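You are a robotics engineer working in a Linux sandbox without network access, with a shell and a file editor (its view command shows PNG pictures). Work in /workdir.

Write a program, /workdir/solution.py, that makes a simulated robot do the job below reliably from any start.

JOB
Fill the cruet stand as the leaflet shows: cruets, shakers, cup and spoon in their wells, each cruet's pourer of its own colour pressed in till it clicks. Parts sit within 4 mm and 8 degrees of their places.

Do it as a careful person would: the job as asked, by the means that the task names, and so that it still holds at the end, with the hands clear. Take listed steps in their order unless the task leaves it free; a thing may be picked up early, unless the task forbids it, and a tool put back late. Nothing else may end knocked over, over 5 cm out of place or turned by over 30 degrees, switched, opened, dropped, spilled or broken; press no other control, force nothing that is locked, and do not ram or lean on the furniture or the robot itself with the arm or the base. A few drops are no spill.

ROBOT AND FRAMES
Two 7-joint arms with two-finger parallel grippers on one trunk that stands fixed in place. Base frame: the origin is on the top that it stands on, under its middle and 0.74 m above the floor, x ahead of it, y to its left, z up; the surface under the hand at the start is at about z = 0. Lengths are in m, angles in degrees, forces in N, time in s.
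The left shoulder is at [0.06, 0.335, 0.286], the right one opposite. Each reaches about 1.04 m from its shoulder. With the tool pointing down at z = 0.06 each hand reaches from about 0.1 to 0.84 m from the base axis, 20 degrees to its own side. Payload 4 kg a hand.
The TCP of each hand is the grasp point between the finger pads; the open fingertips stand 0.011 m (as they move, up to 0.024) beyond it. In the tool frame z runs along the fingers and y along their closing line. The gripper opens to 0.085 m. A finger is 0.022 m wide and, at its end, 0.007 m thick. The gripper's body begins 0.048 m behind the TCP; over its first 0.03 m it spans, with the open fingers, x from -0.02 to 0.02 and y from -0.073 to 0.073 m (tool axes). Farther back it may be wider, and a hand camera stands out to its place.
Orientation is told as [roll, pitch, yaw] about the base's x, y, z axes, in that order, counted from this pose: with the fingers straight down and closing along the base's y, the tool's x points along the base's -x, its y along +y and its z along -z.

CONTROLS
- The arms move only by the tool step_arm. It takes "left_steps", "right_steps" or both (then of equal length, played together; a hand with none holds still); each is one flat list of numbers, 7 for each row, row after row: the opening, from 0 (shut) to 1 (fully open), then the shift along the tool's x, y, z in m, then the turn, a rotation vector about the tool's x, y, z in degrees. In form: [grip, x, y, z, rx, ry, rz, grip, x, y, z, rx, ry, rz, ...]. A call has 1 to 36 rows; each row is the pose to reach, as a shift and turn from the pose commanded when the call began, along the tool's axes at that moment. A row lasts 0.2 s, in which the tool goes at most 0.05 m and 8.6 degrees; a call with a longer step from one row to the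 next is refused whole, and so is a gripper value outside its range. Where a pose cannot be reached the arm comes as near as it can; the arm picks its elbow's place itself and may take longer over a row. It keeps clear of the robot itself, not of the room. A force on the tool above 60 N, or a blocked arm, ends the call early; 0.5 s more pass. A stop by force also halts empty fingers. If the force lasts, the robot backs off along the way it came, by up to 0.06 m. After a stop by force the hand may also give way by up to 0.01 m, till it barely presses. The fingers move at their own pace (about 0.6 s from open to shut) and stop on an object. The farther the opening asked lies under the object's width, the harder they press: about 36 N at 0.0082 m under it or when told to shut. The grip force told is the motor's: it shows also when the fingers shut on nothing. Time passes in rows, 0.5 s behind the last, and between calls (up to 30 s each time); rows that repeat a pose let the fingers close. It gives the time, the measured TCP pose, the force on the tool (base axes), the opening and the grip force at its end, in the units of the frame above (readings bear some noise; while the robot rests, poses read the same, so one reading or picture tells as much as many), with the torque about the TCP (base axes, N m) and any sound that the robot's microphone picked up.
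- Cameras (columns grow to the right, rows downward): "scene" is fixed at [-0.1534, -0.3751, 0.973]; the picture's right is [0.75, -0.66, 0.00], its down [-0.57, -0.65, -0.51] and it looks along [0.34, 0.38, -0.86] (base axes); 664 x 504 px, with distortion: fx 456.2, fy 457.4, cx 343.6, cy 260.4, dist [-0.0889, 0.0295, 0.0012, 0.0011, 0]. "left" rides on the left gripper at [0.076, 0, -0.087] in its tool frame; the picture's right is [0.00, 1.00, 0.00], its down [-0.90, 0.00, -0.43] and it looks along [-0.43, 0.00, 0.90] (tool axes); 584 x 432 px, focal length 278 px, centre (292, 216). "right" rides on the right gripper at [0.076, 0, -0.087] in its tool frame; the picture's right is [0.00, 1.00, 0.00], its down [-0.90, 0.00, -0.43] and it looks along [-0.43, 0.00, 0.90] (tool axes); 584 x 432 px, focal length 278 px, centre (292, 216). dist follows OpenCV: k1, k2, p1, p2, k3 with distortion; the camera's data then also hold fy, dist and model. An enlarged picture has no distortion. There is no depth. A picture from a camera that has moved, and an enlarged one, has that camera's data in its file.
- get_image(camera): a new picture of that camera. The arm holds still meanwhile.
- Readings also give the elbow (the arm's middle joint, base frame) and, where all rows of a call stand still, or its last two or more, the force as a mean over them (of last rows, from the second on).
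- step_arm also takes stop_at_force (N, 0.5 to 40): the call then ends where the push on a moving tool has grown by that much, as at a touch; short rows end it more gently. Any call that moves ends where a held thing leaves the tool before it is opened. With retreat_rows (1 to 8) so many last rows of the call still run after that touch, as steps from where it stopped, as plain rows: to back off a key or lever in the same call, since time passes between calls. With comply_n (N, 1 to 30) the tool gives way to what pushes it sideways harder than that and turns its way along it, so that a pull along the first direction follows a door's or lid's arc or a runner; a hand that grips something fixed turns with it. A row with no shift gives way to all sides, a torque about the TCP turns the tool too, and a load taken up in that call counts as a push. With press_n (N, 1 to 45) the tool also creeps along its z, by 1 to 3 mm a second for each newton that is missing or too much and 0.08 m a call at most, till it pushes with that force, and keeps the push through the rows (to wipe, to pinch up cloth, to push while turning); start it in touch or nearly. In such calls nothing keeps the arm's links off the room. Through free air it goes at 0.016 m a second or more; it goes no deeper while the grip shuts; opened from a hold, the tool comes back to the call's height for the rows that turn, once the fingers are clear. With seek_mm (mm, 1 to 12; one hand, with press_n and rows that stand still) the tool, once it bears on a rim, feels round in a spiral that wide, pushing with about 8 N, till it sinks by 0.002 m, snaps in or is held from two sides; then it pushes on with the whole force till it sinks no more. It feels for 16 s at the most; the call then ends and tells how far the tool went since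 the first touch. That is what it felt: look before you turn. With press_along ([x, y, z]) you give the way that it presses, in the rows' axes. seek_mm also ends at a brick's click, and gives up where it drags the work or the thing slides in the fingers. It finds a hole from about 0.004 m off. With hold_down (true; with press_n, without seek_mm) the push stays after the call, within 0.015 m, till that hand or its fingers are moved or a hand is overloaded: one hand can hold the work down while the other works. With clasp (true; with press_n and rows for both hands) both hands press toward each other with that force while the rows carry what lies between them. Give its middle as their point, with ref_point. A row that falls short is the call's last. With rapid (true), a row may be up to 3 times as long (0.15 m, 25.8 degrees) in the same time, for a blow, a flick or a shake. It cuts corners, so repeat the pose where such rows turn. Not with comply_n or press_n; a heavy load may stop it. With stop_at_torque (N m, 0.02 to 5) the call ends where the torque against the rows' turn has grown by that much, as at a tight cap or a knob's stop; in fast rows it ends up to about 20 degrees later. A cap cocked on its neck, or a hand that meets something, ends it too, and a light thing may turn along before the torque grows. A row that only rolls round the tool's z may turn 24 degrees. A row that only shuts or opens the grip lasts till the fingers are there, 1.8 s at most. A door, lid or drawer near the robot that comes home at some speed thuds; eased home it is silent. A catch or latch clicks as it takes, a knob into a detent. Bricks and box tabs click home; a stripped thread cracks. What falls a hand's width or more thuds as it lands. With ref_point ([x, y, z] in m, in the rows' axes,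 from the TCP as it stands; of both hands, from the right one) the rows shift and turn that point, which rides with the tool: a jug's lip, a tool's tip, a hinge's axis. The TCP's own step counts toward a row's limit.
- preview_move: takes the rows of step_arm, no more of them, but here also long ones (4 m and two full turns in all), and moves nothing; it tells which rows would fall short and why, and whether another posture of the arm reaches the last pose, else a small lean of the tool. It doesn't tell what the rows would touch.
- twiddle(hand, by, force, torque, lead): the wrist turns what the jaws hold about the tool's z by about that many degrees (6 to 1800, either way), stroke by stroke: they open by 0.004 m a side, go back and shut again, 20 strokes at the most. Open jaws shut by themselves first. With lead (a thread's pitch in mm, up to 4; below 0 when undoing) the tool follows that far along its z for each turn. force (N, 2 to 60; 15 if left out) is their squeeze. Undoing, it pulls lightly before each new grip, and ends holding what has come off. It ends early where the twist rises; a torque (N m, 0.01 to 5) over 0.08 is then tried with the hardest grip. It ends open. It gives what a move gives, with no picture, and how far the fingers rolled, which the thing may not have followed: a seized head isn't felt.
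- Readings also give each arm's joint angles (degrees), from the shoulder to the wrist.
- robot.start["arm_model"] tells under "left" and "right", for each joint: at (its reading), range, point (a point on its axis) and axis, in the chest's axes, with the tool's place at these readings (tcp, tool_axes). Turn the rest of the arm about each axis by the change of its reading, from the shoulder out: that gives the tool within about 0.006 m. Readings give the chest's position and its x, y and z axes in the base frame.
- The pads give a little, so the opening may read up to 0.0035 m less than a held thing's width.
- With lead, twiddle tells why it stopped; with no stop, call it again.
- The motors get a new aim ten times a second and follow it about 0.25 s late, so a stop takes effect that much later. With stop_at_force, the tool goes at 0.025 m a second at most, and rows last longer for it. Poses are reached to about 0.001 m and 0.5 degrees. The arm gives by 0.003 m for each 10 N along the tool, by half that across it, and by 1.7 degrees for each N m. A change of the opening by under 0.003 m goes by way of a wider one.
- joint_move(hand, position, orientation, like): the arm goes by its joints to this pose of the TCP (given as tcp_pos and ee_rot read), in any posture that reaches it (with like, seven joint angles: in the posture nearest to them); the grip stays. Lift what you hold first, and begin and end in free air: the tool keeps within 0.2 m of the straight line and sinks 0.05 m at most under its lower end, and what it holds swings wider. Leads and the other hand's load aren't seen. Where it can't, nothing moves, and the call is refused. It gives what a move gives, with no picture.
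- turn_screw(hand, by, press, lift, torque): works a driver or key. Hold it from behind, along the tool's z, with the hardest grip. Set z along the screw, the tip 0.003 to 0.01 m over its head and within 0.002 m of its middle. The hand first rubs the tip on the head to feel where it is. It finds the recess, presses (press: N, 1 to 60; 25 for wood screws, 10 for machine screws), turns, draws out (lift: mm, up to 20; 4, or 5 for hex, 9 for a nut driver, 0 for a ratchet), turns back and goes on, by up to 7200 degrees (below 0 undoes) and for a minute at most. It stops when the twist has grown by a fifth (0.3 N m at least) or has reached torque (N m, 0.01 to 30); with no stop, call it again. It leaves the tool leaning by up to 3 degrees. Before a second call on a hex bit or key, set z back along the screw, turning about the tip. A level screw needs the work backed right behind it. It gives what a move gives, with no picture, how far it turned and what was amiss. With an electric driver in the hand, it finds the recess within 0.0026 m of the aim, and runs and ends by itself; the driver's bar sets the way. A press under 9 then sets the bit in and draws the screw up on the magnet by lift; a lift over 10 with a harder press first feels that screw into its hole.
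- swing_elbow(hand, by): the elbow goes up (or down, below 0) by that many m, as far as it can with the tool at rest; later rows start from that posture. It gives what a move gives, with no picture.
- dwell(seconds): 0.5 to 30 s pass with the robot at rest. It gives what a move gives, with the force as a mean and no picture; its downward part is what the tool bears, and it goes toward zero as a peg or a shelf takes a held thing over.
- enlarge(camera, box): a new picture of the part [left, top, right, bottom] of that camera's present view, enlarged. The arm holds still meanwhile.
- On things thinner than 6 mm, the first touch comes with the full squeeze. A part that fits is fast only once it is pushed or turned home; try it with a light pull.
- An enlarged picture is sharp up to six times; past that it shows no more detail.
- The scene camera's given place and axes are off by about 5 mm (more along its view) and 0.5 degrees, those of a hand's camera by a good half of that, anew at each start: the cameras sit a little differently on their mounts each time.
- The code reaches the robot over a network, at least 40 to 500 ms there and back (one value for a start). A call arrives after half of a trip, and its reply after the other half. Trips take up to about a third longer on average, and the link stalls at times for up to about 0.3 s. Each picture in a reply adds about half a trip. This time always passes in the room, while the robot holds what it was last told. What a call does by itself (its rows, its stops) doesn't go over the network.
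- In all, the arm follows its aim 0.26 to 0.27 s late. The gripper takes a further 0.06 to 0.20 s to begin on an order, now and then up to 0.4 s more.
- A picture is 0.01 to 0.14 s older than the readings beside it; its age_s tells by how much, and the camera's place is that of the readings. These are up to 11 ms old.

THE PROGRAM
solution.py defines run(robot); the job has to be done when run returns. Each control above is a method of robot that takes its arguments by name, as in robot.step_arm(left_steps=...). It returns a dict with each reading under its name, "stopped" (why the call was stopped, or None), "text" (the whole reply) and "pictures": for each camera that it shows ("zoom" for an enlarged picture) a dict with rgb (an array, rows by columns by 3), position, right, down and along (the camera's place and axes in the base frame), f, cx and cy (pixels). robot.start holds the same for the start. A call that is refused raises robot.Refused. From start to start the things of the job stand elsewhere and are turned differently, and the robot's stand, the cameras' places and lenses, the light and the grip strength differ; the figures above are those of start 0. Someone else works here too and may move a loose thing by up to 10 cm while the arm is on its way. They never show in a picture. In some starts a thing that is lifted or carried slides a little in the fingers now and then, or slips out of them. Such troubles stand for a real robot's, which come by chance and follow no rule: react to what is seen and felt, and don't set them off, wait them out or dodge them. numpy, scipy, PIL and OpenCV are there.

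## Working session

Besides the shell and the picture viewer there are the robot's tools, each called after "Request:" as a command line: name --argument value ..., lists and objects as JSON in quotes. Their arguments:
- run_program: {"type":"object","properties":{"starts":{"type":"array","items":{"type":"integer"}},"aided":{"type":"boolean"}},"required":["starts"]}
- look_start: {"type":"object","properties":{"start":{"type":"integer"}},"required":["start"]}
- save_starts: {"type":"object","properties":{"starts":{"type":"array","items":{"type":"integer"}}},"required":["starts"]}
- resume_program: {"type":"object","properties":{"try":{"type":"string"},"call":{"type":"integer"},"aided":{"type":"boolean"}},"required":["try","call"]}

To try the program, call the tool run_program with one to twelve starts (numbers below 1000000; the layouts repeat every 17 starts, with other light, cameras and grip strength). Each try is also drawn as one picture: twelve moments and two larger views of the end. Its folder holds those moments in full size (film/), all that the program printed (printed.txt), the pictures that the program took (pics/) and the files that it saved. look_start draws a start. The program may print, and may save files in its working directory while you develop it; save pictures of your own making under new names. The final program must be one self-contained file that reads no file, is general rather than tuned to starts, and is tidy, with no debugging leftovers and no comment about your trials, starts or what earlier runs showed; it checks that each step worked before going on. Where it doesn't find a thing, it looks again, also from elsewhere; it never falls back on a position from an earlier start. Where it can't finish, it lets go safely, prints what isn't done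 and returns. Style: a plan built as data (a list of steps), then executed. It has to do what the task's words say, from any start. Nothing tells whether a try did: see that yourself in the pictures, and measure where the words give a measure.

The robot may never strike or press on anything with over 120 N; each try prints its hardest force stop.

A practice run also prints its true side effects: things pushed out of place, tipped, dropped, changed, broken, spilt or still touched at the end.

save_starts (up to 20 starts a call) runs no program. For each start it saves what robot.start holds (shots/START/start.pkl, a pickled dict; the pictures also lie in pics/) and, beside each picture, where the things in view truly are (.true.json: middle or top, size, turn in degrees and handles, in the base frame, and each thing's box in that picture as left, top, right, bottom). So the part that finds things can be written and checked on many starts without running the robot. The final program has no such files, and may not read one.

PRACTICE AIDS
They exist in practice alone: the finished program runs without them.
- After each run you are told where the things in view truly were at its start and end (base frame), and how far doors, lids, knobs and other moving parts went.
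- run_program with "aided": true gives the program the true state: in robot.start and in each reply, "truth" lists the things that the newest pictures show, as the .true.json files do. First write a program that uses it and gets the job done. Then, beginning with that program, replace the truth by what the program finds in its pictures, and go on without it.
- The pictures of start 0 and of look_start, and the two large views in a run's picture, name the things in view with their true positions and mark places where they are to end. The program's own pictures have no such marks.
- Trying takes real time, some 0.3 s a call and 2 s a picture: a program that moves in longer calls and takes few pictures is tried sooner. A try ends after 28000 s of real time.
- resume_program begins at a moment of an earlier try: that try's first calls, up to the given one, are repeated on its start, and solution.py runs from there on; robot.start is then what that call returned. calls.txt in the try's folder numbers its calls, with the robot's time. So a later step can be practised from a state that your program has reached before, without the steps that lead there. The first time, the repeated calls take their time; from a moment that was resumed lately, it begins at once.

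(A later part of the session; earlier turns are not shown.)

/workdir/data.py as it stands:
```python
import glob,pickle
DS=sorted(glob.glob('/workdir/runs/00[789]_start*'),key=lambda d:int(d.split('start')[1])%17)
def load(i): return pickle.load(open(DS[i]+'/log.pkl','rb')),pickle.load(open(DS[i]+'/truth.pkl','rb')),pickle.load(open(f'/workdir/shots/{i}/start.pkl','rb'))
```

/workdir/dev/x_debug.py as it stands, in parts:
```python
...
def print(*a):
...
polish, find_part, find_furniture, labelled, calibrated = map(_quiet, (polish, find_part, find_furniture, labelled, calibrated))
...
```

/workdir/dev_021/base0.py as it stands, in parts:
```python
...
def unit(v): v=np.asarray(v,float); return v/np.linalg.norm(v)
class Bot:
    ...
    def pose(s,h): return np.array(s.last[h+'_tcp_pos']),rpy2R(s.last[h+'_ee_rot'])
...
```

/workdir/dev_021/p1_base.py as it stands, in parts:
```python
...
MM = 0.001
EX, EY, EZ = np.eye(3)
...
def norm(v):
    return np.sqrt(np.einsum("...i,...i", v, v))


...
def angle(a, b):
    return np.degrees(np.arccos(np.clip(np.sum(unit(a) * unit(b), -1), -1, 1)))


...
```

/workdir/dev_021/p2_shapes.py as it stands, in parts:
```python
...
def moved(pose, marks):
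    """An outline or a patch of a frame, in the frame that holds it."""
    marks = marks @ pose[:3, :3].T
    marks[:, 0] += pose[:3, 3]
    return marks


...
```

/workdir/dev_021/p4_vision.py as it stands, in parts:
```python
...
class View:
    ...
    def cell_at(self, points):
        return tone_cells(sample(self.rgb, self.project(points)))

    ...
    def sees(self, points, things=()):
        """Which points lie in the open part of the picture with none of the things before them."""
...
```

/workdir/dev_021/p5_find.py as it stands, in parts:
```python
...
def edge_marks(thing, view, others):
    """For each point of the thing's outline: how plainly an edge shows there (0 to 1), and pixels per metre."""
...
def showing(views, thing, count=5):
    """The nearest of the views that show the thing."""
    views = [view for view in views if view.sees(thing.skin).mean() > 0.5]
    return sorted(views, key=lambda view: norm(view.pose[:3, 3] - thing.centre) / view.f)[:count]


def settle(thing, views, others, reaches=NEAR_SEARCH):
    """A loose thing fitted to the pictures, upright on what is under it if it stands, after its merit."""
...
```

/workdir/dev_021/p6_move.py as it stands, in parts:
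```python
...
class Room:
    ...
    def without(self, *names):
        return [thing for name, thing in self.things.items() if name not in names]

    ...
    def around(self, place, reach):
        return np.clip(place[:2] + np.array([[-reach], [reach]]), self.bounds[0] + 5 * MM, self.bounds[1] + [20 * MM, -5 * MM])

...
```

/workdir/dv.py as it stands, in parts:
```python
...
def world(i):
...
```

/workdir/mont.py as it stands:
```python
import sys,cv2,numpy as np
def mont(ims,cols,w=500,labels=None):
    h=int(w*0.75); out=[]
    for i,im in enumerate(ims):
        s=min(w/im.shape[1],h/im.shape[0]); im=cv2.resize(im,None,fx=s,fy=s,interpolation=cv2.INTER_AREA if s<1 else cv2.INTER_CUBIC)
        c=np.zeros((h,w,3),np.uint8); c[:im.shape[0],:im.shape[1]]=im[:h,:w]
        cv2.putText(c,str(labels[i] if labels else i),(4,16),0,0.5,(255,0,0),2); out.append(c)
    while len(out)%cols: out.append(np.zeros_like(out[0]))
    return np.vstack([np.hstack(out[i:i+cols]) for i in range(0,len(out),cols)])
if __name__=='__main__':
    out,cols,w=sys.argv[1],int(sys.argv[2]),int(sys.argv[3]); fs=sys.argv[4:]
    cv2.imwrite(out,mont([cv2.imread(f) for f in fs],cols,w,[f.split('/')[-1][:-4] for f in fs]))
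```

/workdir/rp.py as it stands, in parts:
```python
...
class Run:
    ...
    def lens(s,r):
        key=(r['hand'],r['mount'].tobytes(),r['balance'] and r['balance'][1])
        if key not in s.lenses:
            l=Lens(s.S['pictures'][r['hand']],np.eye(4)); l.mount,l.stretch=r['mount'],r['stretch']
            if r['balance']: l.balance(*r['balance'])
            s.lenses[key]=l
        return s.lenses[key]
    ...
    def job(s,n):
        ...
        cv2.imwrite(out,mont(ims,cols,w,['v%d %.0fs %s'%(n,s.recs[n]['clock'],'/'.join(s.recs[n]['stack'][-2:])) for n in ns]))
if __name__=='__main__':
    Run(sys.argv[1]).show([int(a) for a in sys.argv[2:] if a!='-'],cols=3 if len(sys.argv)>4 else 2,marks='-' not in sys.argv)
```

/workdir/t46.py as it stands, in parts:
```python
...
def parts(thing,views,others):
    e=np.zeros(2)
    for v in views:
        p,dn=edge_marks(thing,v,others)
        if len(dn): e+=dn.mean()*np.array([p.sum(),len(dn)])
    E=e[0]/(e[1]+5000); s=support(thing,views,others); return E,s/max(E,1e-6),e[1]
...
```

View /workdir/tmp/m.png

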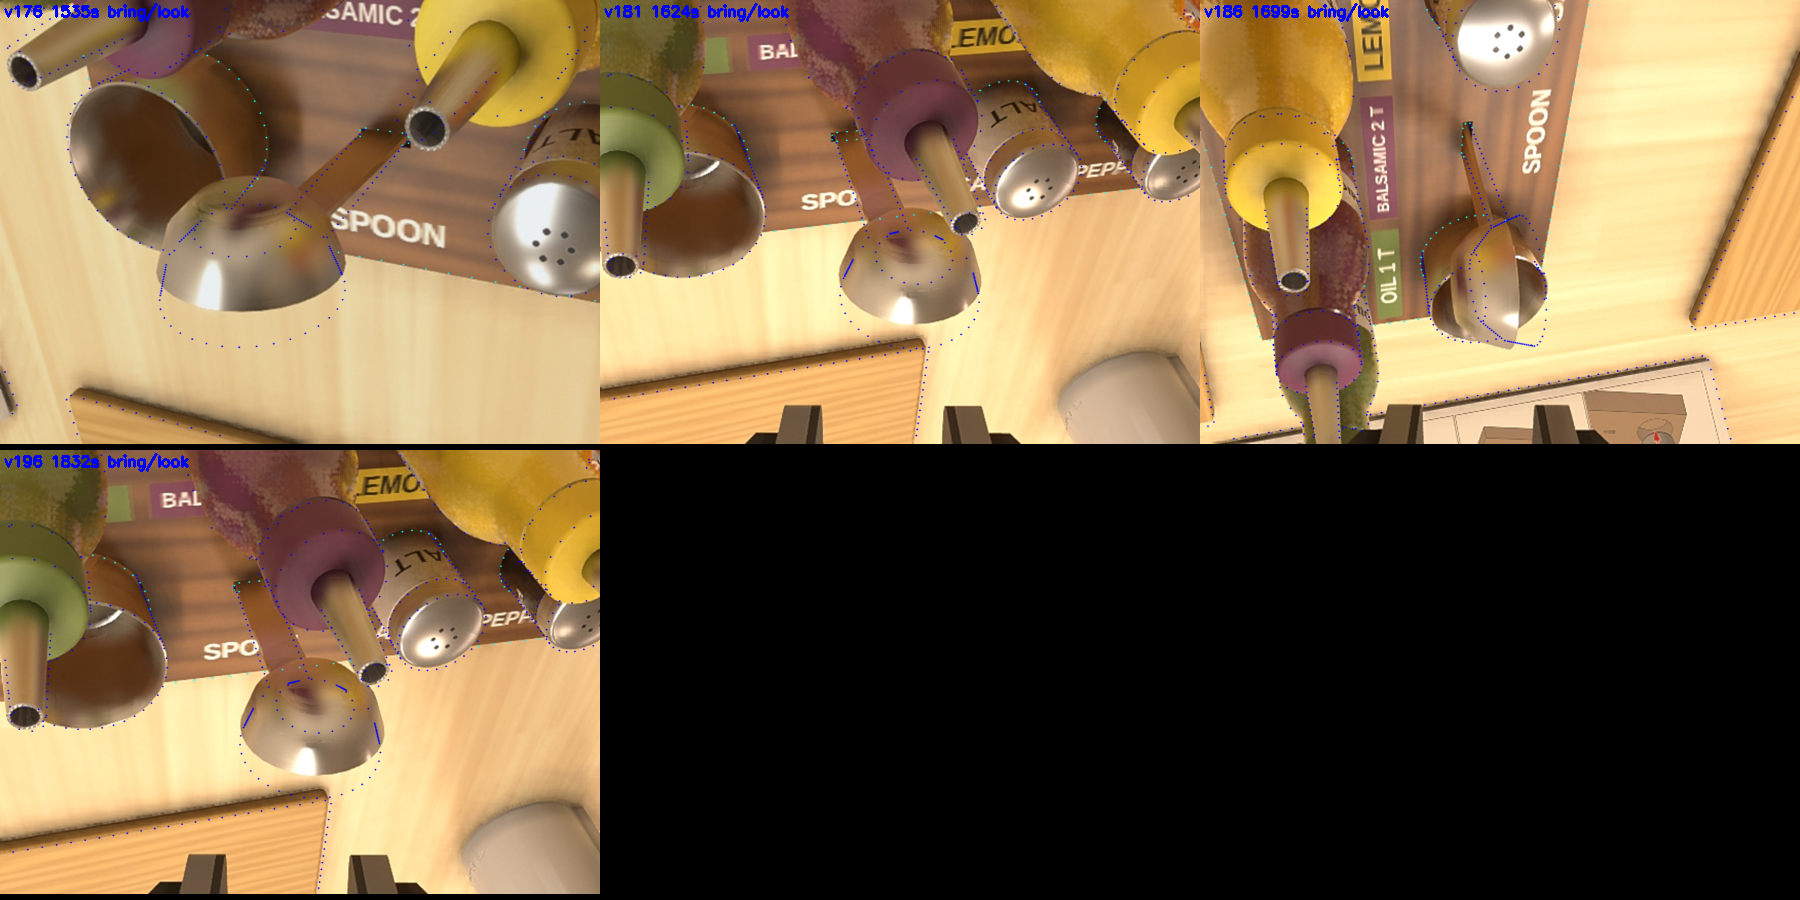

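```bash
cd /workdir && python rp.py 021_start54 161 177 181 187 199 201; for d in runs/019_* runs/021_*; do echo "$d $(awk '/> adjust spoon/{a=1} a&&/> grip spoon/{match($0,/Pick\([a-z]+/); h=substr($0,RSTART+5,1); match($0,/slant[0-9]+/); printf "%s%s ", h, substr($0,RSTART+5,RLENGTH-5); a=0}' $d/log.txt)"; done | sed 's/runs\///' | tr '\n' '|'
```

```text
019_start34 |019_start35 l30 l30 |019_start36 l45 |019_start37 l30 l30 |019_start38 r45 |019_start41 l37 |019_start42 r45 |019_start44 r30 |019_start46 l45 |019_start47 r37 |019_start49 l45 |019_start50 |021_start51 r45 |021_start52 l30 |021_start53 l30 |021_start54 l30 |021_start55 r45 |021_start56 r37 r37 r37 r37 |021_start57 l45 |021_start58 |021_start59 r45 r45 |021_start60 r30 |021_start61 r30 r30 |021_start62 l37 |
```

View /workdir/tmp/m.png

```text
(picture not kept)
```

```bash
cd /workdir && cat dev/p5_find.py
```

```text
# ---------------------------------------------------------------- finding things

TABLE = np.array([[0.0, -0.8], [0.76, 0.8]])
WIDE_SEARCH = np.array([16, 12, 8, 6, 4, 3]) * MM
NEAR_SEARCH = np.array([7, 5, 3.5, 2.5, 1.5]) * MM
FINE_SEARCH = np.array([2.5, 1.5, 1, 1]) * MM
FAINT, CLEAR = 0.14, 0.28
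LABEL_ARC = 61


def by_worth(entries):
    return max(entries, key=lambda entry: entry[0])


def edge_marks(thing, view, others):
    """For each point of the thing's outline: how plainly an edge shows there (0 to 1), and pixels per metre."""
    _, pixels, normals, density = view.outline(thing, others)
    if len(pixels) < 5:
        return np.zeros((2, 0))
    offsets = np.maximum(0.6 * MM * density, 0.8)[:, None] * [-1, 0, 1]
    middles = pixels[:, None] + normals[:, None] * offsets[..., None]
    across, along = (norm(sample(view.features, middles + way[:, None]) - sample(view.features, middles - way[:, None]))
                     for way in (normals, normals[:, ::-1] * [1, -1]))
    return np.clip((across - along) / (across + 8), 0, 1).max(1), density


def support(thing, views, others):
    """How well the pictures bear out the thing's edges and its tones, from 0 to 1.

    A spoon that stands on end mirrors what is round it, so that only its edges tell.
    """
    edges, tones = np.zeros(2), np.zeros((len(thing.paint), 2))
    for view in views:
        plainness, density = edge_marks(thing, view, others)
        if not len(density):
            continue
        edges += density.mean() * np.array([plainness.sum(), len(density)])
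        for total, (tone, marks) in zip(tones, thing.paint):
            places, outward = moved(thing.pose, marks).transpose(1, 0, 2)
            facing = np.maximum(np.sum(outward * unit(view.pose[:3, 3] - places), 1) - 0.25, 0) ** 2
            facing *= density.mean() * view.sees(places + 0.5 * MM * outward, [thing, *others])
            total += [facing @ view.lens.palette[tone][view.cell_at(places)], facing.sum()]
    shares = 0.2 + 0.8 * tones[:, 0] / (tones[:, 1] + 20)
    if thing.shape is SPOON and thing.pose[2, 2] > 0.98:
        shares[:] = 0.48
    return edges[0] / (edges[1] + 5000) * np.exp(np.average(np.log(shares), weights=(tones[:, 1] + 1) ** 0.6))


class Votes:
    """For a lattice of points: in what share of the pictures each shows a tone."""

    def __init__(self, views, tones, region, heights, step, covered=()):
        self.low, self.step = np.append(region[0], heights[0]), step
        size = tuple(int(n) for n in (region[1] - region[0]) / step + 1)
        totals = np.zeros((len(heights), size[1], size[0], len(tones) + 1), np.float32)
        for view in views:
            free = view.open.copy()
            for thing in covered:
                view.paint_over(free, thing.skin)
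            layers = np.dstack([view.tone(tone) * free for tone in tones] + [free]).astype(np.float32)
            layers = cv2.GaussianBlur(layers, (0, 0), 0.3 * step * view.f / max(view.pose[2, 3], 0.15))
            camera = np.array([[view.f, 0, view.middle[0]], [0, view.f, view.middle[1]], [0, 0, 1]]) @ view.pose[:3, :3].T
            for total, z in zip(totals, heights):
                plane = camera @ np.column_stack([EX * step, EY * step, np.append(region[0], z) - view.pose[:3, 3]])
                total += cv2.warpPerspective(layers, plane, size, flags=cv2.INTER_LINEAR | cv2.WARP_INVERSE_MAP)
        self.shares = {tone: (totals[..., i] / (totals[..., -1] + 0.4)).T.copy() for i, tone in enumerate(tones)}

    def at(self, tone, points):
        cells = np.rint((points - self.low) / self.step).astype(np.int32)
        return self.shares[tone].ravel()[np.ravel_multi_index(np.moveaxis(cells, -1, 0), self.shares[tone].shape, mode="clip")]

    def peaks(self, tone, count):
        """The places of the clearest small blots."""
        shares = self.shares[tone]
        blots = (ndimage.gaussian_filter(shares, (2.5, 2.5, 1.5)) - ndimage.gaussian_filter(shares, (7, 7, 0))).max(2)
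        x, y = np.nonzero((blots == ndimage.maximum_filter(blots, 7)) & (blots > max(0.04, 0.25 * blots.max())))
        return self.low[:2] + self.step * np.column_stack([x, y])[np.argsort(-blots[x, y])[:count]]

    def best(self, marks, halo, poses):
        """Of these poses, the one that puts the marks on their tones and the halo off the first, with its worth."""
        poses = poses.reshape(-1, 4, 4)
        worth = sum(self.at(tone, carry(poses, points)).sum(1) for tone, points in marks)
        worth = worth / sum(len(points) for _, points in marks) - self.at(marks[0][0], carry(poses, halo)).mean(1)
        return worth.max(), poses[worth.argmax()]


def find_furniture(thing, views, others, bounds):
    """A large thing that stands flat on the table at its likeliest place, after its support."""
    tone, places = thing.paint[0][0], thing.paint[0][1][:, 0]
    low, high = places.min(0) / MM - 28, places.max(0) / MM + 28
    halo = rectangle(low[0], high[0], low[1], high[1], low[2] + 28, 30)[:, 0]
    faces_robot = thing.shape is LEAFLET
    if faces_robot:
        halo = halo[halo[:, 1] < places[:, 1].min()]
    votes = Votes(views, [tone], TABLE, np.arange(places[:, 2].min(), places[:, 2].max() + 8 * MM, 8 * MM), 8 * MM, others)
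    spots = grid(np.arange(0.13, 0.7, 0.02), np.arange(-0.5, 0.5, 0.02),
                 np.arange(-120, -59, 10) if faces_robot else np.arange(0, 180, 15))
    spots = spots[(spots[:, 1] > bounds[0, 1] + 0.06) & (spots[:, 1] < bounds[1, 1] - 0.06)]
    nudges = flat(*grid(*[np.arange(-5, 6) * 4 * MM] * 2, np.arange(-12, 13, 2)).T)
    found = []
    for _ in range(2):
        pose = votes.best([(tone, places)], halo, flat(*spots.T))[1]
        spots = spots[norm(spots[:, :2] - pose[:2, 3]) > 0.2]
        pose = votes.best([(tone, places)], halo, pose @ nudges)[1]
        for yaw in [0] if faces_robot else [0, 90, 180, 270]:
            guess = fit(thing.at(pose @ flat(0, 0, yaw)), views, leeway(15, 0, 0, 5), WIDE_SEARCH, others)
            found.append((support(guess, views, others), guess))
    return by_worth(found)


def calibrated(stand, views):
    """The stand, whichever way round it is, fitted together with the lenses, which are left adjusted."""
    lenses, trials = list(dict.fromkeys(view.lens for view in views)), []
    given = [(lens.mount, lens.stretch) for lens in lenses]
    for yaw, aside in itertools.product((0, 180), (0, -12 * MM, 12 * MM)):
        guess = fit(stand.at(stand.pose @ flat(0, aside, yaw)), views, leeway(15, 0, 0, 5), WIDE_SEARCH[1:])
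        for lens in lenses * 2:
            guess = fit(guess, [view for view in views if view.lens is lens], leeway(10, 0, 0, 3),
                        np.array([12, 8, 5, 3, 2, 1, 1]) * MM, lens=lens)
        trials.append((support(guess, views, []), guess, [(lens.mount, lens.stretch) for lens in lenses]))
        for lens, setting in zip(lenses, given):
            lens.mount, lens.stretch = setting
    _, stand, settings = by_worth(trials)
    for lens, setting in zip(lenses, settings):
        lens.mount, lens.stretch = setting
    return stand


def table_ends(views):
    """The y of the wall on the right and of the table's left end: the two long edges that run ahead."""
    ys = np.arange(-0.95, 0.95, 0.003)
    points = grid(np.arange(0.1, 0.62, 0.01), ys, [0]).reshape(-1, len(ys), 3)
    total, count = 0, 0.5
    for view in views:
        seen, features = (sample(image, view.project(points)) for image in (view.open, view.features))
        seen = seen[:, 4:] * seen[:, :-4]
        total, count = total + seen * norm(features[:, 4:] - features[:, :-4]), count + seen
    strength, ys = np.percentile(total / count, 30, axis=0), ys[2:-2]
    return ys[np.argmax(strength * (ys < -0.35))], ys[np.argmax(strength * (ys > 0.35))]


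def clearance(points, things, most=0.09):
    """Distance from points to the table and to the things on it."""
    gaps = np.minimum(points[..., 2], most)
    low, high = points.reshape(-1, 3).min(0, initial=9) - most, points.reshape(-1, 3).max(0, initial=-9) + most
    for thing in things:
        if (thing.low < high).all() and (thing.high > low).all():
            near = ((points > thing.low - most) & (points < thing.high + most)).all(-1)
            gaps[near] = np.minimum(gaps[near], thing.distance(points[near]))
    return gaps


def ground(places, things):
    """The height of the table's or the furniture's top at these places."""
    furniture = [thing for thing in things if isinstance(thing.shape, Blocks)]
    column = (places * [1, 1, 0])[..., None, :] + EZ * np.arange(1, STAND_TOP, 2)[:, None] * MM
    return np.sum(clearance(column, furniture, MM) < 0, -1) * 2 * MM


def unrest(thing, others):
    """How far the thing is sunk into others, or could still drop or tip."""
    gaps = clearance(thing.skin, others, 0.04)
    behind = np.maximum(ring(8) @ (thing.centre - thing.skin).T, 0)
    return max(-gaps.min(), (gaps + 0.3 * behind).min(1).max())


def merit(thing, views, others):
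    odds = 0.9 if thing.shape is SPOON and thing.pose[2, 1] > 0.5 else 1
    return odds * support(thing, views, others) / (1 + (max(unrest(thing, others) - 2.5 * MM, 0) / (10 * MM)) ** 2)


def showing(views, thing, count=5):
    """The nearest of the views that show the thing."""
    views = [view for view in views if view.sees(thing.skin).mean() > 0.5]
    return sorted(views, key=lambda view: norm(view.pose[:3, 3] - thing.centre) / view.f)[:count]


def settle(thing, views, others, reaches=NEAR_SEARCH):
    """A loose thing fitted to the pictures, upright on what is under it if it stands, after its merit."""
    free = fit(thing, views, leeway(6, 5, 10, 10), reaches, others)
    best = merit(free, views, others), free
    if thing.shape is not SPOON and angle(free.pose[:3, 2], EZ) < 25:
        standing = thing.at(flat(*free.centre[:2], heading(free.pose), ground(free.centre, others)))
        standing = fit(standing, views, leeway(6, 0, 0, 0), reaches, others)
        if (worth := merit(standing, views, others)) > 0.92 * best[0]:
            return worth, standing
    return best


def polish(thing, views, others):
    """The best of settling a thing either way round, also from a little along its axis."""
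    found = []
    for reverse in (False, True):
        if reverse and thing.shape is SPOON:
            thing = thing.at(thing.pose @ frame(0 * EX, turn(EZ, 180)))
        elif reverse:
            thing = thing.spun(turn(np.cross(thing.pose[:3, 2], EZ) + 1e-3 * EX, 180))
        for slide in (0, -8 * MM, 8 * MM):
            found.append(settle(thing.at(shifted(thing.pose, slide * thing.pose[:3, 2])), views, others))
    return by_worth(found)


def leaning(tilts, step=15, roll=0):
    """Attitudes whose z leans by these angles, to every side; at no roll their -y looks upward."""
    return np.vstack([turn(EZ, np.arange(0, 360, step)) @ turn(EX, -tilt) @ turn(EZ, roll) for tilt in tilts])


def attitudes(shape):
    """Groups of attitudes that a loose thing may rest in."""
    if shape is SPOON:
        return [leaning((64, 73, 82), 7.5), leaning((91, 102), 7.5), leaning((80, 92), 7.5, 180)]
    groups = [np.eye(3)[None], leaning((83, 90, 97)), leaning((20,), 30), leaning((45, 65), 20)]
    return groups + [turn(EX, 180)[None]] * (shape is not POURER)


def find_part(part, views, others, region):
    """A loose part at its likeliest place, after its merit."""
    shape, tones = part.shape, [tone for tone, _ in part.paint]
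    votes = Votes(views, tones, region, np.arange(2, 126, 4) * MM, 4 * MM,
                  [thing for thing in others if not isinstance(thing.shape, Blocks)])
    marks = [(tone, patches[:, 0] - 0.08 * shape.reach * patches[:, 1] * (shape is not SPOON)) for tone, patches in part.paint]
    anchor = SPOON.seat[:3, 3] if shape is SPOON else marks[0][1].mean(0)
    halo = shape.centre + np.random.default_rng(0).uniform(-1, 1, (6000, 3)) * (shape.reach + 9 * MM)
    halo = halo[np.argsort(np.abs(shape.distance(halo) - 9 * MM))[:40]]
    guesses = []
    for peak in votes.peaks(tones[0], 12):
        corner = np.append(peak - 0.16, 0)
        relief = ground(corner + grid(*[np.arange(54) * 6 * MM] * 2, [0]), others).reshape(54, 54)
        relief = ndimage.minimum_filter(relief, 3)

        def resting(spot, step, spins):
            poses = frame(np.append(spot, 0) + grid(*[np.arange(-2, 3) * step] * 2, [0])[:, None], spins) @ frame(-anchor)
            skin = carry(poses, shape.skin[::2])
            x, y = np.moveaxis(np.clip(np.rint((skin - corner)[..., :2] / (6 * MM)).astype(int), 0, 53), -1, 0)
            return shifted(poses, EZ * (relief[x, y] - skin[..., 2]).max(-1)[..., None])

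        for spins in attitudes(shape):
            worth, pose = votes.best(marks, halo, resting(peak, shape.reach / 5, spins))
            guesses.append(votes.best(marks, halo, resting(carry(pose, anchor[None])[0, :2], 3.5 * MM, spins)))
    guesses.sort(key=lambda guess: -guess[0])
    guesses = [part.at(pose) for worth, pose in guesses[:14] if worth > 0.4 * guesses[0][0]]
    if not guesses:
        return 0.0, part
    part = by_worth(settle(guess, showing(views, guess), others) for guess in guesses)[1]
    views = showing(views, part)
    best = polish(part, views, others)
    if best[0] < CLEAR:
        pivot = np.vstack([points for _, points in marks]).mean(0)
        for spin in leaning((20, 50, 88), 30):
            guess = part.at(frame(carry(part.pose, pivot[None])[0], spin) @ frame(-pivot))
            guess = part.at(shifted(guess.pose, EZ * (ground(guess.centre, others) - guess.skin[:, 2].min())))
            best = by_worth([best, settle(guess, views, others, WIDE_SEARCH[1:])])
        best = polish(best[1], views, others)
    return best


def find_parts(parts, views, others, region):
    """Several loose parts; where two claim one place, the one that fits it better gets it."""
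    found = [(*find_part(part, views, others, region), len(others)) for part in parts]
    others, accepted = list(others), []
    while found:
        found.sort(key=lambda entry: entry[0])
        worth, part, known = found.pop()
        rivals = others[known:]
        if rivals and worth > 0 and (worth < CLEAR or clearance((part.skin + part.centre) / 2, rivals).min() < 0):
            found.append((*find_part(part, views, others, region), len(others)))
        elif worth > FAINT:
            accepted.append(part)
            others.append(part)
    return accepted


def in_fingers(held, tool, pads, views, others):
    """A held part fitted to the pictures: it may have slid or pivoted between the pads, and a bowl may have rolled."""
    by_bowl = held.shape is SPOON and local(held.pose, pads)[2] > 0.095
    shifts = np.vstack([tool[:3, :3], np.zeros((3, 3))]) * [4 * MM, (1.5 if by_bowl else 0.5) * MM, 4 * MM]
    spins = np.radians([6, 4, 6] if by_bowl else [0.7, 2.5, 0.7])

    def fitted(guess, spin, shift, reaches=NEAR_SEARCH[1:]):
        guess = guess.at(frame(pads + shift, from_vector(np.radians(spin))) @ shifted(guess.pose, -pads))
        turns = np.vstack([np.cross(tool[:3, :3].T, guess.centre - pads).T, tool[:3, :3]]) * spins
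        guess = fit(guess, views, np.hstack([shifts, turns]), reaches, others)
        marks = np.concatenate([edge_marks(guess, view, others)[0] for view in views])
        slide, pivot = norm(local(guess.pose, pads) - local(held.pose, pads)), apart(guess.pose, held.pose)[1]
        return marks.sum() / (len(marks) + 30) / (1 + slide / (2 * MM)) ** 0.1 / (1 + pivot / 2) ** 0.08, guess

    axis, drops = tool[:3, 1], -EZ * MM * np.array([[0], [5], [10]])
    guesses = [(0 * axis, shift) for shift in (*drops, *grid((-8, 0, 8), [0], (0, 8, 16)) @ tool[:3, :3].T * MM)]
    guesses += [(side * pivot * axis, drop) for pivot in (8, 18, 30, 45, 60, 80) for side in (-1, 1) for drop in drops[::2]]
    if by_bowl:
        guesses += [(held.pose[:3, :3] @ spin, 0) for spin in grid((-8, 0, 8), (-12, 0, 12), (-30, -15, 0, 15, 30))]
    best = by_worth([fitted(held, 0 * axis, 0, FINE_SEARCH)] + [fitted(held, *guess) for guess in guesses])
    return by_worth([best] + [fitted(best[1], pivot * axis, drop - drops[1], NEAR_SEARCH[2:])
                              for pivot in (-3, 0, 3) for drop in drops])[1]


def labelled(cruet, views, others):
    """The cruet turned about its axis so that its label lies towards its -y, and how plainly the label shows."""
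    out, heights = ring(360), np.array([41, 51, 58, 65, 75])
    points = carry(cruet.pose, ((22.3 * out[:, None] + EZ * heights[:, None]) * MM).reshape(-1, 3))
    paler, changes, weights, squareness = np.zeros((4, 360))
    for view in views:
        sight = view.pose[:3, 3] - points[2::5]
        square = np.clip(np.sum(out @ cruet.pose[:3, :3].T * unit(sight), 1) / 0.2 - 1.3, 0, 1.5)
        square *= view.sees(points, [cruet, *others]).reshape(360, 5).all(1)
        weight = square ** 2 * view.f / norm(sight)
        blue = sample(view.rgb, view.project(points))[:, 2].reshape(360, 5) + 8
        paper, glass = blue[:, 1:4].max(1), blue[:, ::4].mean(1)
        paler += weight * np.clip(np.log(paper / glass) / 0.3 - 1, -1, 1)
        changes += weight * np.gradient(paper - glass)
        weights, squareness = weights + weight, np.maximum(squareness, square)
    trust = np.minimum(squareness, 1) / (weights + 1)
    evidence = paler * trust
    window = ndimage.gaussian_filter1d(ndimage.uniform_filter1d(evidence, 2 * LABEL_ARC + 1, mode="wrap"), 1.5, mode="wrap")
    window += 0.01 * ndimage.gaussian_filter1d(evidence, 40, mode="wrap")
    changes = ndimage.gaussian_filter1d(changes * trust, 2.5, mode="wrap")
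    ends = np.roll(changes, LABEL_ARC) - np.roll(changes, -LABEL_ARC)
    middle = np.argmax(ends + 20 * window * (np.abs(wrap(np.arange(360) - window.argmax())) < 14))
    bare = max(-evidence[(middle + side * (LABEL_ARC + np.arange(4, 12))) % 360].mean() for side in (-1, 1))
    return cruet.at(cruet.pose @ flat(0, 0, middle + 90.0)), min(1.5 * window[middle], bare)


CRUETS = {"oil cruet": "green", "balsamic cruet": "purple", "lemon cruet": "yellow", "syrup cruet": "orange"}


def all_things():
    wood = patch(grid(np.linspace(-122, 122, 9), [-64, -38, -14, 22, 42, 64], [STAND_TOP]), EZ)
    bamboo = patch(grid(*[np.linspace(-112, 112, 6)] * 2, [12]), EZ)
    furniture = [Thing("stand", STAND, [("walnut", wood)]), Thing("leaflet", LEAFLET, [("white", LEAFLET.face)]),
                 Thing("drying board", DRYING_BOARD, [("bamboo", bamboo)]), Thing("bamboo board", BOARD, [("bamboo", bamboo)])]
    parts = [Thing(name, CRUET, [(tone, CRUET.band(10, 25, 40, 76, 86, 96, 110))]) for name, tone in CRUETS.items()]
    parts += [Thing(tone + " pourer", POURER, [(tone, POURER.band(17, 22, 27, 29)), ("black", POURER.band(7))])
              for tone in CRUETS.values()]
    parts += [Thing(name, SHAKER, [("steel", np.vstack([disc(68, 14), SHAKER.band(60)])), (tone, SHAKER.band(5, 20, 34, 51))])
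              for name, tone in (("salt shaker", "white"), ("pepper shaker", "black"))]
    parts += [Thing("cup", CUP, [("steel", np.vstack([disc(56, 27), disc(56, 18), CUP.band(28)]))]),
              Thing("spoon", SPOON, [("steel", SPOON.face)])]
    return furniture, parts
```

```bash
cd /workdir && cat dv.py | head -70; cat par.sh; cat > t50.py <<'EOF'
# true vs phantom cup: edges and tone shares, survey views
import sys,glob
from rp import *
import dv
def parts_of(thing,views,others):
    e=np.zeros(2); t=np.zeros(2)
    for view in views:
        pl,d=edge_marks(thing,view,others)
        if not len(d): continue
        e+=d.mean()*np.array([pl.sum(),len(d)])
        tone,marks=thing.paint[0]
        places,outward=moved(thing.pose,marks).transpose(1,0,2)
        f=np.maximum(np.sum(outward*unit(view.pose[:3,3]-places),1)-0.25,0)**2
        f*=d.mean()*view.sees(places+0.5*MM*outward,[thing,*others]); t+=[f@view.lens.palette[tone][view.cell_at(places)],f.sum()]
    return e[0]/(e[1]+5000),0.2+0.8*t[0]/(t[1]+20)
if __name__=='__main__':
  for name in sys.argv[1:]:
    R=Run(name); n=next(i for i,r in enumerate(R.recs) if 'survey' not in r['stack']); views=[R.view(i) for i in range(min(n,14))]; j=R.job(n)
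    true=dv.world(R.layout).things['cup'] if hasattr(dv.world(R.layout),'things') else None
    others=j.room.without('cup'); t=settle(true,showing(views,true),others)[1]
    w,f=find_part(j.parts['cup'],views,others,j.room.around(0*EX,1.0))
    w2,p=find_part(j.parts['cup'],views,others+[t],j.room.around(0*EX,1.0))
    print(name[-2:],'L%d'%R.layout,'tilt%.0f'%angle(t.pose[:3,2],EZ),'true e%.2f t%.2f'%parts_of(t,showing(views,t),others),'found %.2f off%.0f'%(w,norm(f.centre-t.centre)*1e3),'| phantom %.2f'%w2,'e%.2f t%.2f'%parts_of(p,showing(views,p),others),np.round(p.centre*1e3),'end %.0f'%(j.room.bounds[1,1]*1e3),flush=True)
EOF
```

```text
"""dev helpers"""
import sys,glob,pickle,time
for f in sorted(glob.glob('/workdir/dev/p[0-9]_*.py')): exec(compile(open(f).read(),f,'exec'))
from data import load
from mont import mont
np.set_printoptions(precision=2,suppress=True,linewidth=160)
NAMES={'cup':'steel mixing cup','spoon':'steel tablespoon','stand':'cruet stand'}
def mkviews(L,S):
    K={h:Kinematics(S,h) for h in HANDS}; lens={}; V=[]
    for P in L:
        h=P['hand']; tool=frame(*P['tcp'])
        if h not in lens: lens[h]=Lens(P,tool)
        o=other(h)
        body=np.vstack([TRUNK,placed(tool,np.vstack([finger_capsules(P['width']),PALM])),K[h].capsules(P['q'][h])[:3],K[o].capsules(P['q'][o]),placed(K[o].forward(P['q'][o])[2],np.vstack([finger_capsules(0.085),PALM,CAMERA_BODY]))])
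        v=View(P,lens[h],tool,body); v.tag=P['tag']; v.hand=h; v.raw=P['rgb']; V.append(v)
    return V,lens
def draw(v,things,z=2,mask=False,crop=None,others=()):
    im=cv2.resize(np.ascontiguousarray(v.raw[...,::-1]),None,fx=z,fy=z,interpolation=cv2.INTER_CUBIC)
    if mask:
        m=cv2.resize(v.open,None,fx=z,fy=z,interpolation=cv2.INTER_NEAREST)==0; im[m]=im[m]*0.7+np.array([70,20,0])
    for t in things:
        if t.pose is None: continue
        for p in v.outline(t,[o for o in others if o.name!=t.name and o.pose is not None])[1]: cv2.circle(im,tuple(np.round(((p+0.5)*z-0.5)*16).astype(int)),18,(255,0,0) if 'stand' not in t.name else (255,255,0),-1,cv2.LINE_AA,4)
    if crop is not None:
        c=(v.project(crop.centre[None])[0]+0.5)*z; r=crop.shape.reach*1.15*v.f/local(v.pose,crop.centre)[2]*z
        im=cv2.getRectSubPix(im,(int(r*2.66),int(r*2)),(float(c[0]),float(c[1])))
    return im
def getviews(i):
    L,T,S=load(i); V,lens=mkviews(L,S); sp,c=pickle.load(open('/workdir/tmp/calib.pkl','rb'))[i]
    for h in lens: lens[h].mount,lens[h].stretch=c[h]
    for v in V: v.mask()
    st=all_things()[0][0].at(sp); P=carry(sp,grid(np.linspace(-130,130,40),[-70,-12,-8,72],[38.5])*MM)
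    for h in lens: lens[h].balance(np.median(np.vstack([colour(sample(v.rgb,v.project(P))[v.sees(P)]) for v in V if v.hand==h and v.tag in('survey','stand')]),0))
    return V,T,st,S
def truthpose(t,length,sign=1):
    yaw,tilt=t['yaw'],t['tilt']
    R=turn(EZ,yaw)@turn(EX,tilt*sign) if tilt else turn(EZ,yaw)
    return frame(np.array(t['centre'])-R[:,2]*length/2,R)
PARTS={'oil cruet':(CRUET,'green'),'balsamic cruet':(CRUET,'purple'),'lemon cruet':(CRUET,'yellow'),'syrup cruet':(CRUET,'orange'),
 'green pourer':(POURER,'green'),'purple pourer':(POURER,'purple'),'yellow pourer':(POURER,'yellow'),'orange pourer':(POURER,'orange'),
 'salt shaker':(SHAKER,'white'),'pepper shaker':(SHAKER,'black'),'cup':(CUP,'steel'),'spoon':(SPOON,'steel')}
def edgescore(t,views,others=()):
    s=[]
    for v in views:
        pl,px,n,den=v.outline(t,others)
        if len(pl): m,c=v.edge_near(px,n,np.full(len(px),2.0)); s.append(c*np.exp(-(m/1.0)**2))
    return np.concatenate(s).mean() if s else 0
def scene(i):
    V,T,st,S=getviews(i); furn,parts=all_things()
    F=[st]+[f.at(flat(*T[f.name]['centre'][:2],T[f.name]['yaw'])) for f in furn[1:]]
    return V,T,F,parts,S
POSES=pickle.load(open('/workdir/tmp/poses.pkl','rb'))
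def perr(part,pose,tp):
    a,b=part.at(pose),part.at(tp)
    return norm(a.centre-b.centre)*1e3, angle(pose[:3,2],tp[:3,2]), (angle(pose[:3,1],tp[:3,1]) if part.shape is SPOON else 0)
class Fake:
    class Refused(Exception): pass
    def __init__(s,S): s.start=S
def world(i):
    L,T,S=load(i); furn,parts=all_things(); sp=pickle.load(open('/workdir/tmp/calib.pkl','rb'))[i][0]
    room=Room(); room.unseen_height=0
    for t in [furn[0].at(sp)]+[f.at(flat(*T[f.name]['centre'][:2],T[f.name]['yaw'])) for f in furn[1:]]+[p.at(POSES[i][p.name]) for p in parts]: room.things[t.name]=t
    wall=[-.554,-.704,-.452,-.602,-.554,-.554,-.554,-.656,-.755,-.605,-.554,-.653,-.653,-.656,-.503,-.455,-.653][i]
    room.bounds=np.array([[0,wall],[room.things['leaflet'].skin[:,0].max(),wall+1.21]])
    R=dict(S); arms=[Arm(Fake(S),h,R,room) for h in HANDS]; arms[0].partner,arms[1].partner=arms[1],arms[0]
    for a in arms: a.parked_body=a.body()
    for a,p in zip(arms,((0.40,0.40,0.56),(0.40,-0.32,0.56))):
        tool=frame(p,turn(EY,-25)@turn(EZ,180)@DOWN); a.parking=tool,a.posture_for([tool],[])[1]; a.parked_body=a.body(a.parking[1]); setq(a,a.parking[1])
    return room,arms,parts
def setq(a,q):
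#!/bin/bash
export OMP_NUM_THREADS=1 OPENBLAS_NUM_THREADS=1
python $1 0 1 2 3 4 5 6 7 > tmp/o1.txt 2>&1 &
python $1 8 9 10 11 12 13 14 15 16 > tmp/o2.txt 2>&1
wait; cat tmp/o1.txt tmp/o2.txt
```

```bash
cd /workdir && sed -i "s/true=dv.world(R.layout).things\['cup'\] if hasattr(dv.world(R.layout),'things') else None/true=j.parts['cup'].at(POSES[R.layout]['cup'])/" t50.py && cat > tmp/r2.sh <<'EOF'
#!/bin/bash
# r2.sh script.py runs... : on two cores
export OMP_NUM_THREADS=1 OPENBLAS_NUM_THREADS=1
s=$1; shift; a=(); b=(); i=0; for r in "$@"; do if ((i++%2)); then b+=($r); else a+=($r); fi; done
(timeout 550 python -u $s "${a[@]}" > tmp/o1.txt 2>&1 & timeout 550 python -u $s "${b[@]}" > tmp/o2.txt 2>&1; wait); cat tmp/o1.txt tmp/o2.txt | sort | cut -c1-${W:-200}
EOF
chmod +x tmp/r2.sh; tmp/r2.sh t50.py $(ls runs | grep -E "^(019|021)_")
```

```text
34 L0 tilt0 true e0.49 t0.96 found 0.47 off0 | phantom 0.26 e0.25 t0.98 [620. 674.  34.] end 658
35 L1 tilt0 true e0.51 t0.84 found 0.43 off0 | phantom 0.25 e0.27 t0.94 [647. 538.  35.] end 520
36 L2 tilt0 true e0.49 t0.95 found 0.47 off0 | phantom 0.22 e0.29 t0.78 [402. 773.  29.] end 757
37 L3 tilt83 true e0.42 t0.84 found 0.22 off958 | phantom 0.22 e0.25 t0.96 [649. 627.  36.] end 607
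38 L4 tilt0 true e0.44 t0.93 found 0.41 off0 | phantom 0.27 e0.27 t0.99 [638. 674.  34.] end 658
41 L7 tilt18 true e0.45 t0.90 found 0.41 off0 | phantom 0.23 e0.29 t0.98 [605. 583.  20.] end 559
42 L8 tilt0 true e0.46 t0.81 found 0.37 off0 | phantom 0.07 e0.09 t0.61 [140. 339.  28.] end 463
44 L10 tilt20 true e0.43 t0.89 found 0.38 off0 | phantom 0.25 e0.25 t0.99 [638. 674.  34.] end 658
46 L12 tilt0 true e0.50 t0.89 found 0.45 off0 | phantom 0.18 e0.17 t0.97 [636. 590.  30.] end 556
47 L13 tilt0 true e0.51 t0.99 found 0.51 off0 | phantom 0.27 e0.28 t0.99 [630. 580.  33.] end 559
49 L15 tilt0 true e0.56 t0.94 found 0.52 off0 | phantom 0.31 e0.32 t0.99 [405. 772.  35.] end 754
50 L16 tilt0 true e0.49 t0.81 found 0.41 off0 | phantom 0.12 e0.27 t0.77 [618. 147.  41.] end 556
51 L0 tilt0 true e0.51 t0.97 found 0.50 off0 | phantom 0.23 e0.22 t0.77 [631. 677.  34.] end 652
52 L1 tilt0 true e0.54 t0.84 found 0.45 off0 | phantom 0.21 e0.23 t0.92 [239. 543.  28.] end 502
53 L2 tilt0 true e0.52 t0.95 found 0.49 off0 | phantom 0.27 e0.29 t0.94 [252. 774.  30.] end 772
54 L3 tilt83 true e0.45 t0.80 found 0.26 off955 | phantom 0.26 e0.25 t0.98 [619. 627.  34.] end 610
55 L4 tilt0 true e0.49 t0.97 found 0.48 off0 | phantom 0.23 e0.22 t0.78 [636. 678.  34.] end 655
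56 L5 tilt0 true e0.50 t0.82 found 0.41 off0 | phantom 0.26 e0.27 t0.98 [631. 677.  34.] end 655
57 L6 tilt0 true e0.56 t0.96 found 0.54 off0 | phantom 0.27 e0.27 t0.99 [633. 680.  32.] end 673
58 L7 tilt18 true e0.46 t0.83 found 0.37 off0 | phantom 0.25 e0.26 t0.94 [639. 580.  35.] end 568
59 L8 tilt0 true e0.49 t0.71 found 0.35 off0 | phantom 0.27 e0.00 t0.20 [ 616. -747.   36.] end 457
60 L9 tilt0 true e0.50 t0.97 found 0.49 off0 | phantom 0.29 e0.29 t0.99 [630. 627.  33.] end 604
61 L10 tilt19 true e0.44 t0.89 found 0.39 off0 | phantom 0.24 e0.25 t0.99 [629. 676.  35.] end 655
62 L11 tilt0 true e0.49 t0.96 found 0.47 off0 | phantom 0.23 e0.00 t0.20 [649. 580.  30.] end 559
```

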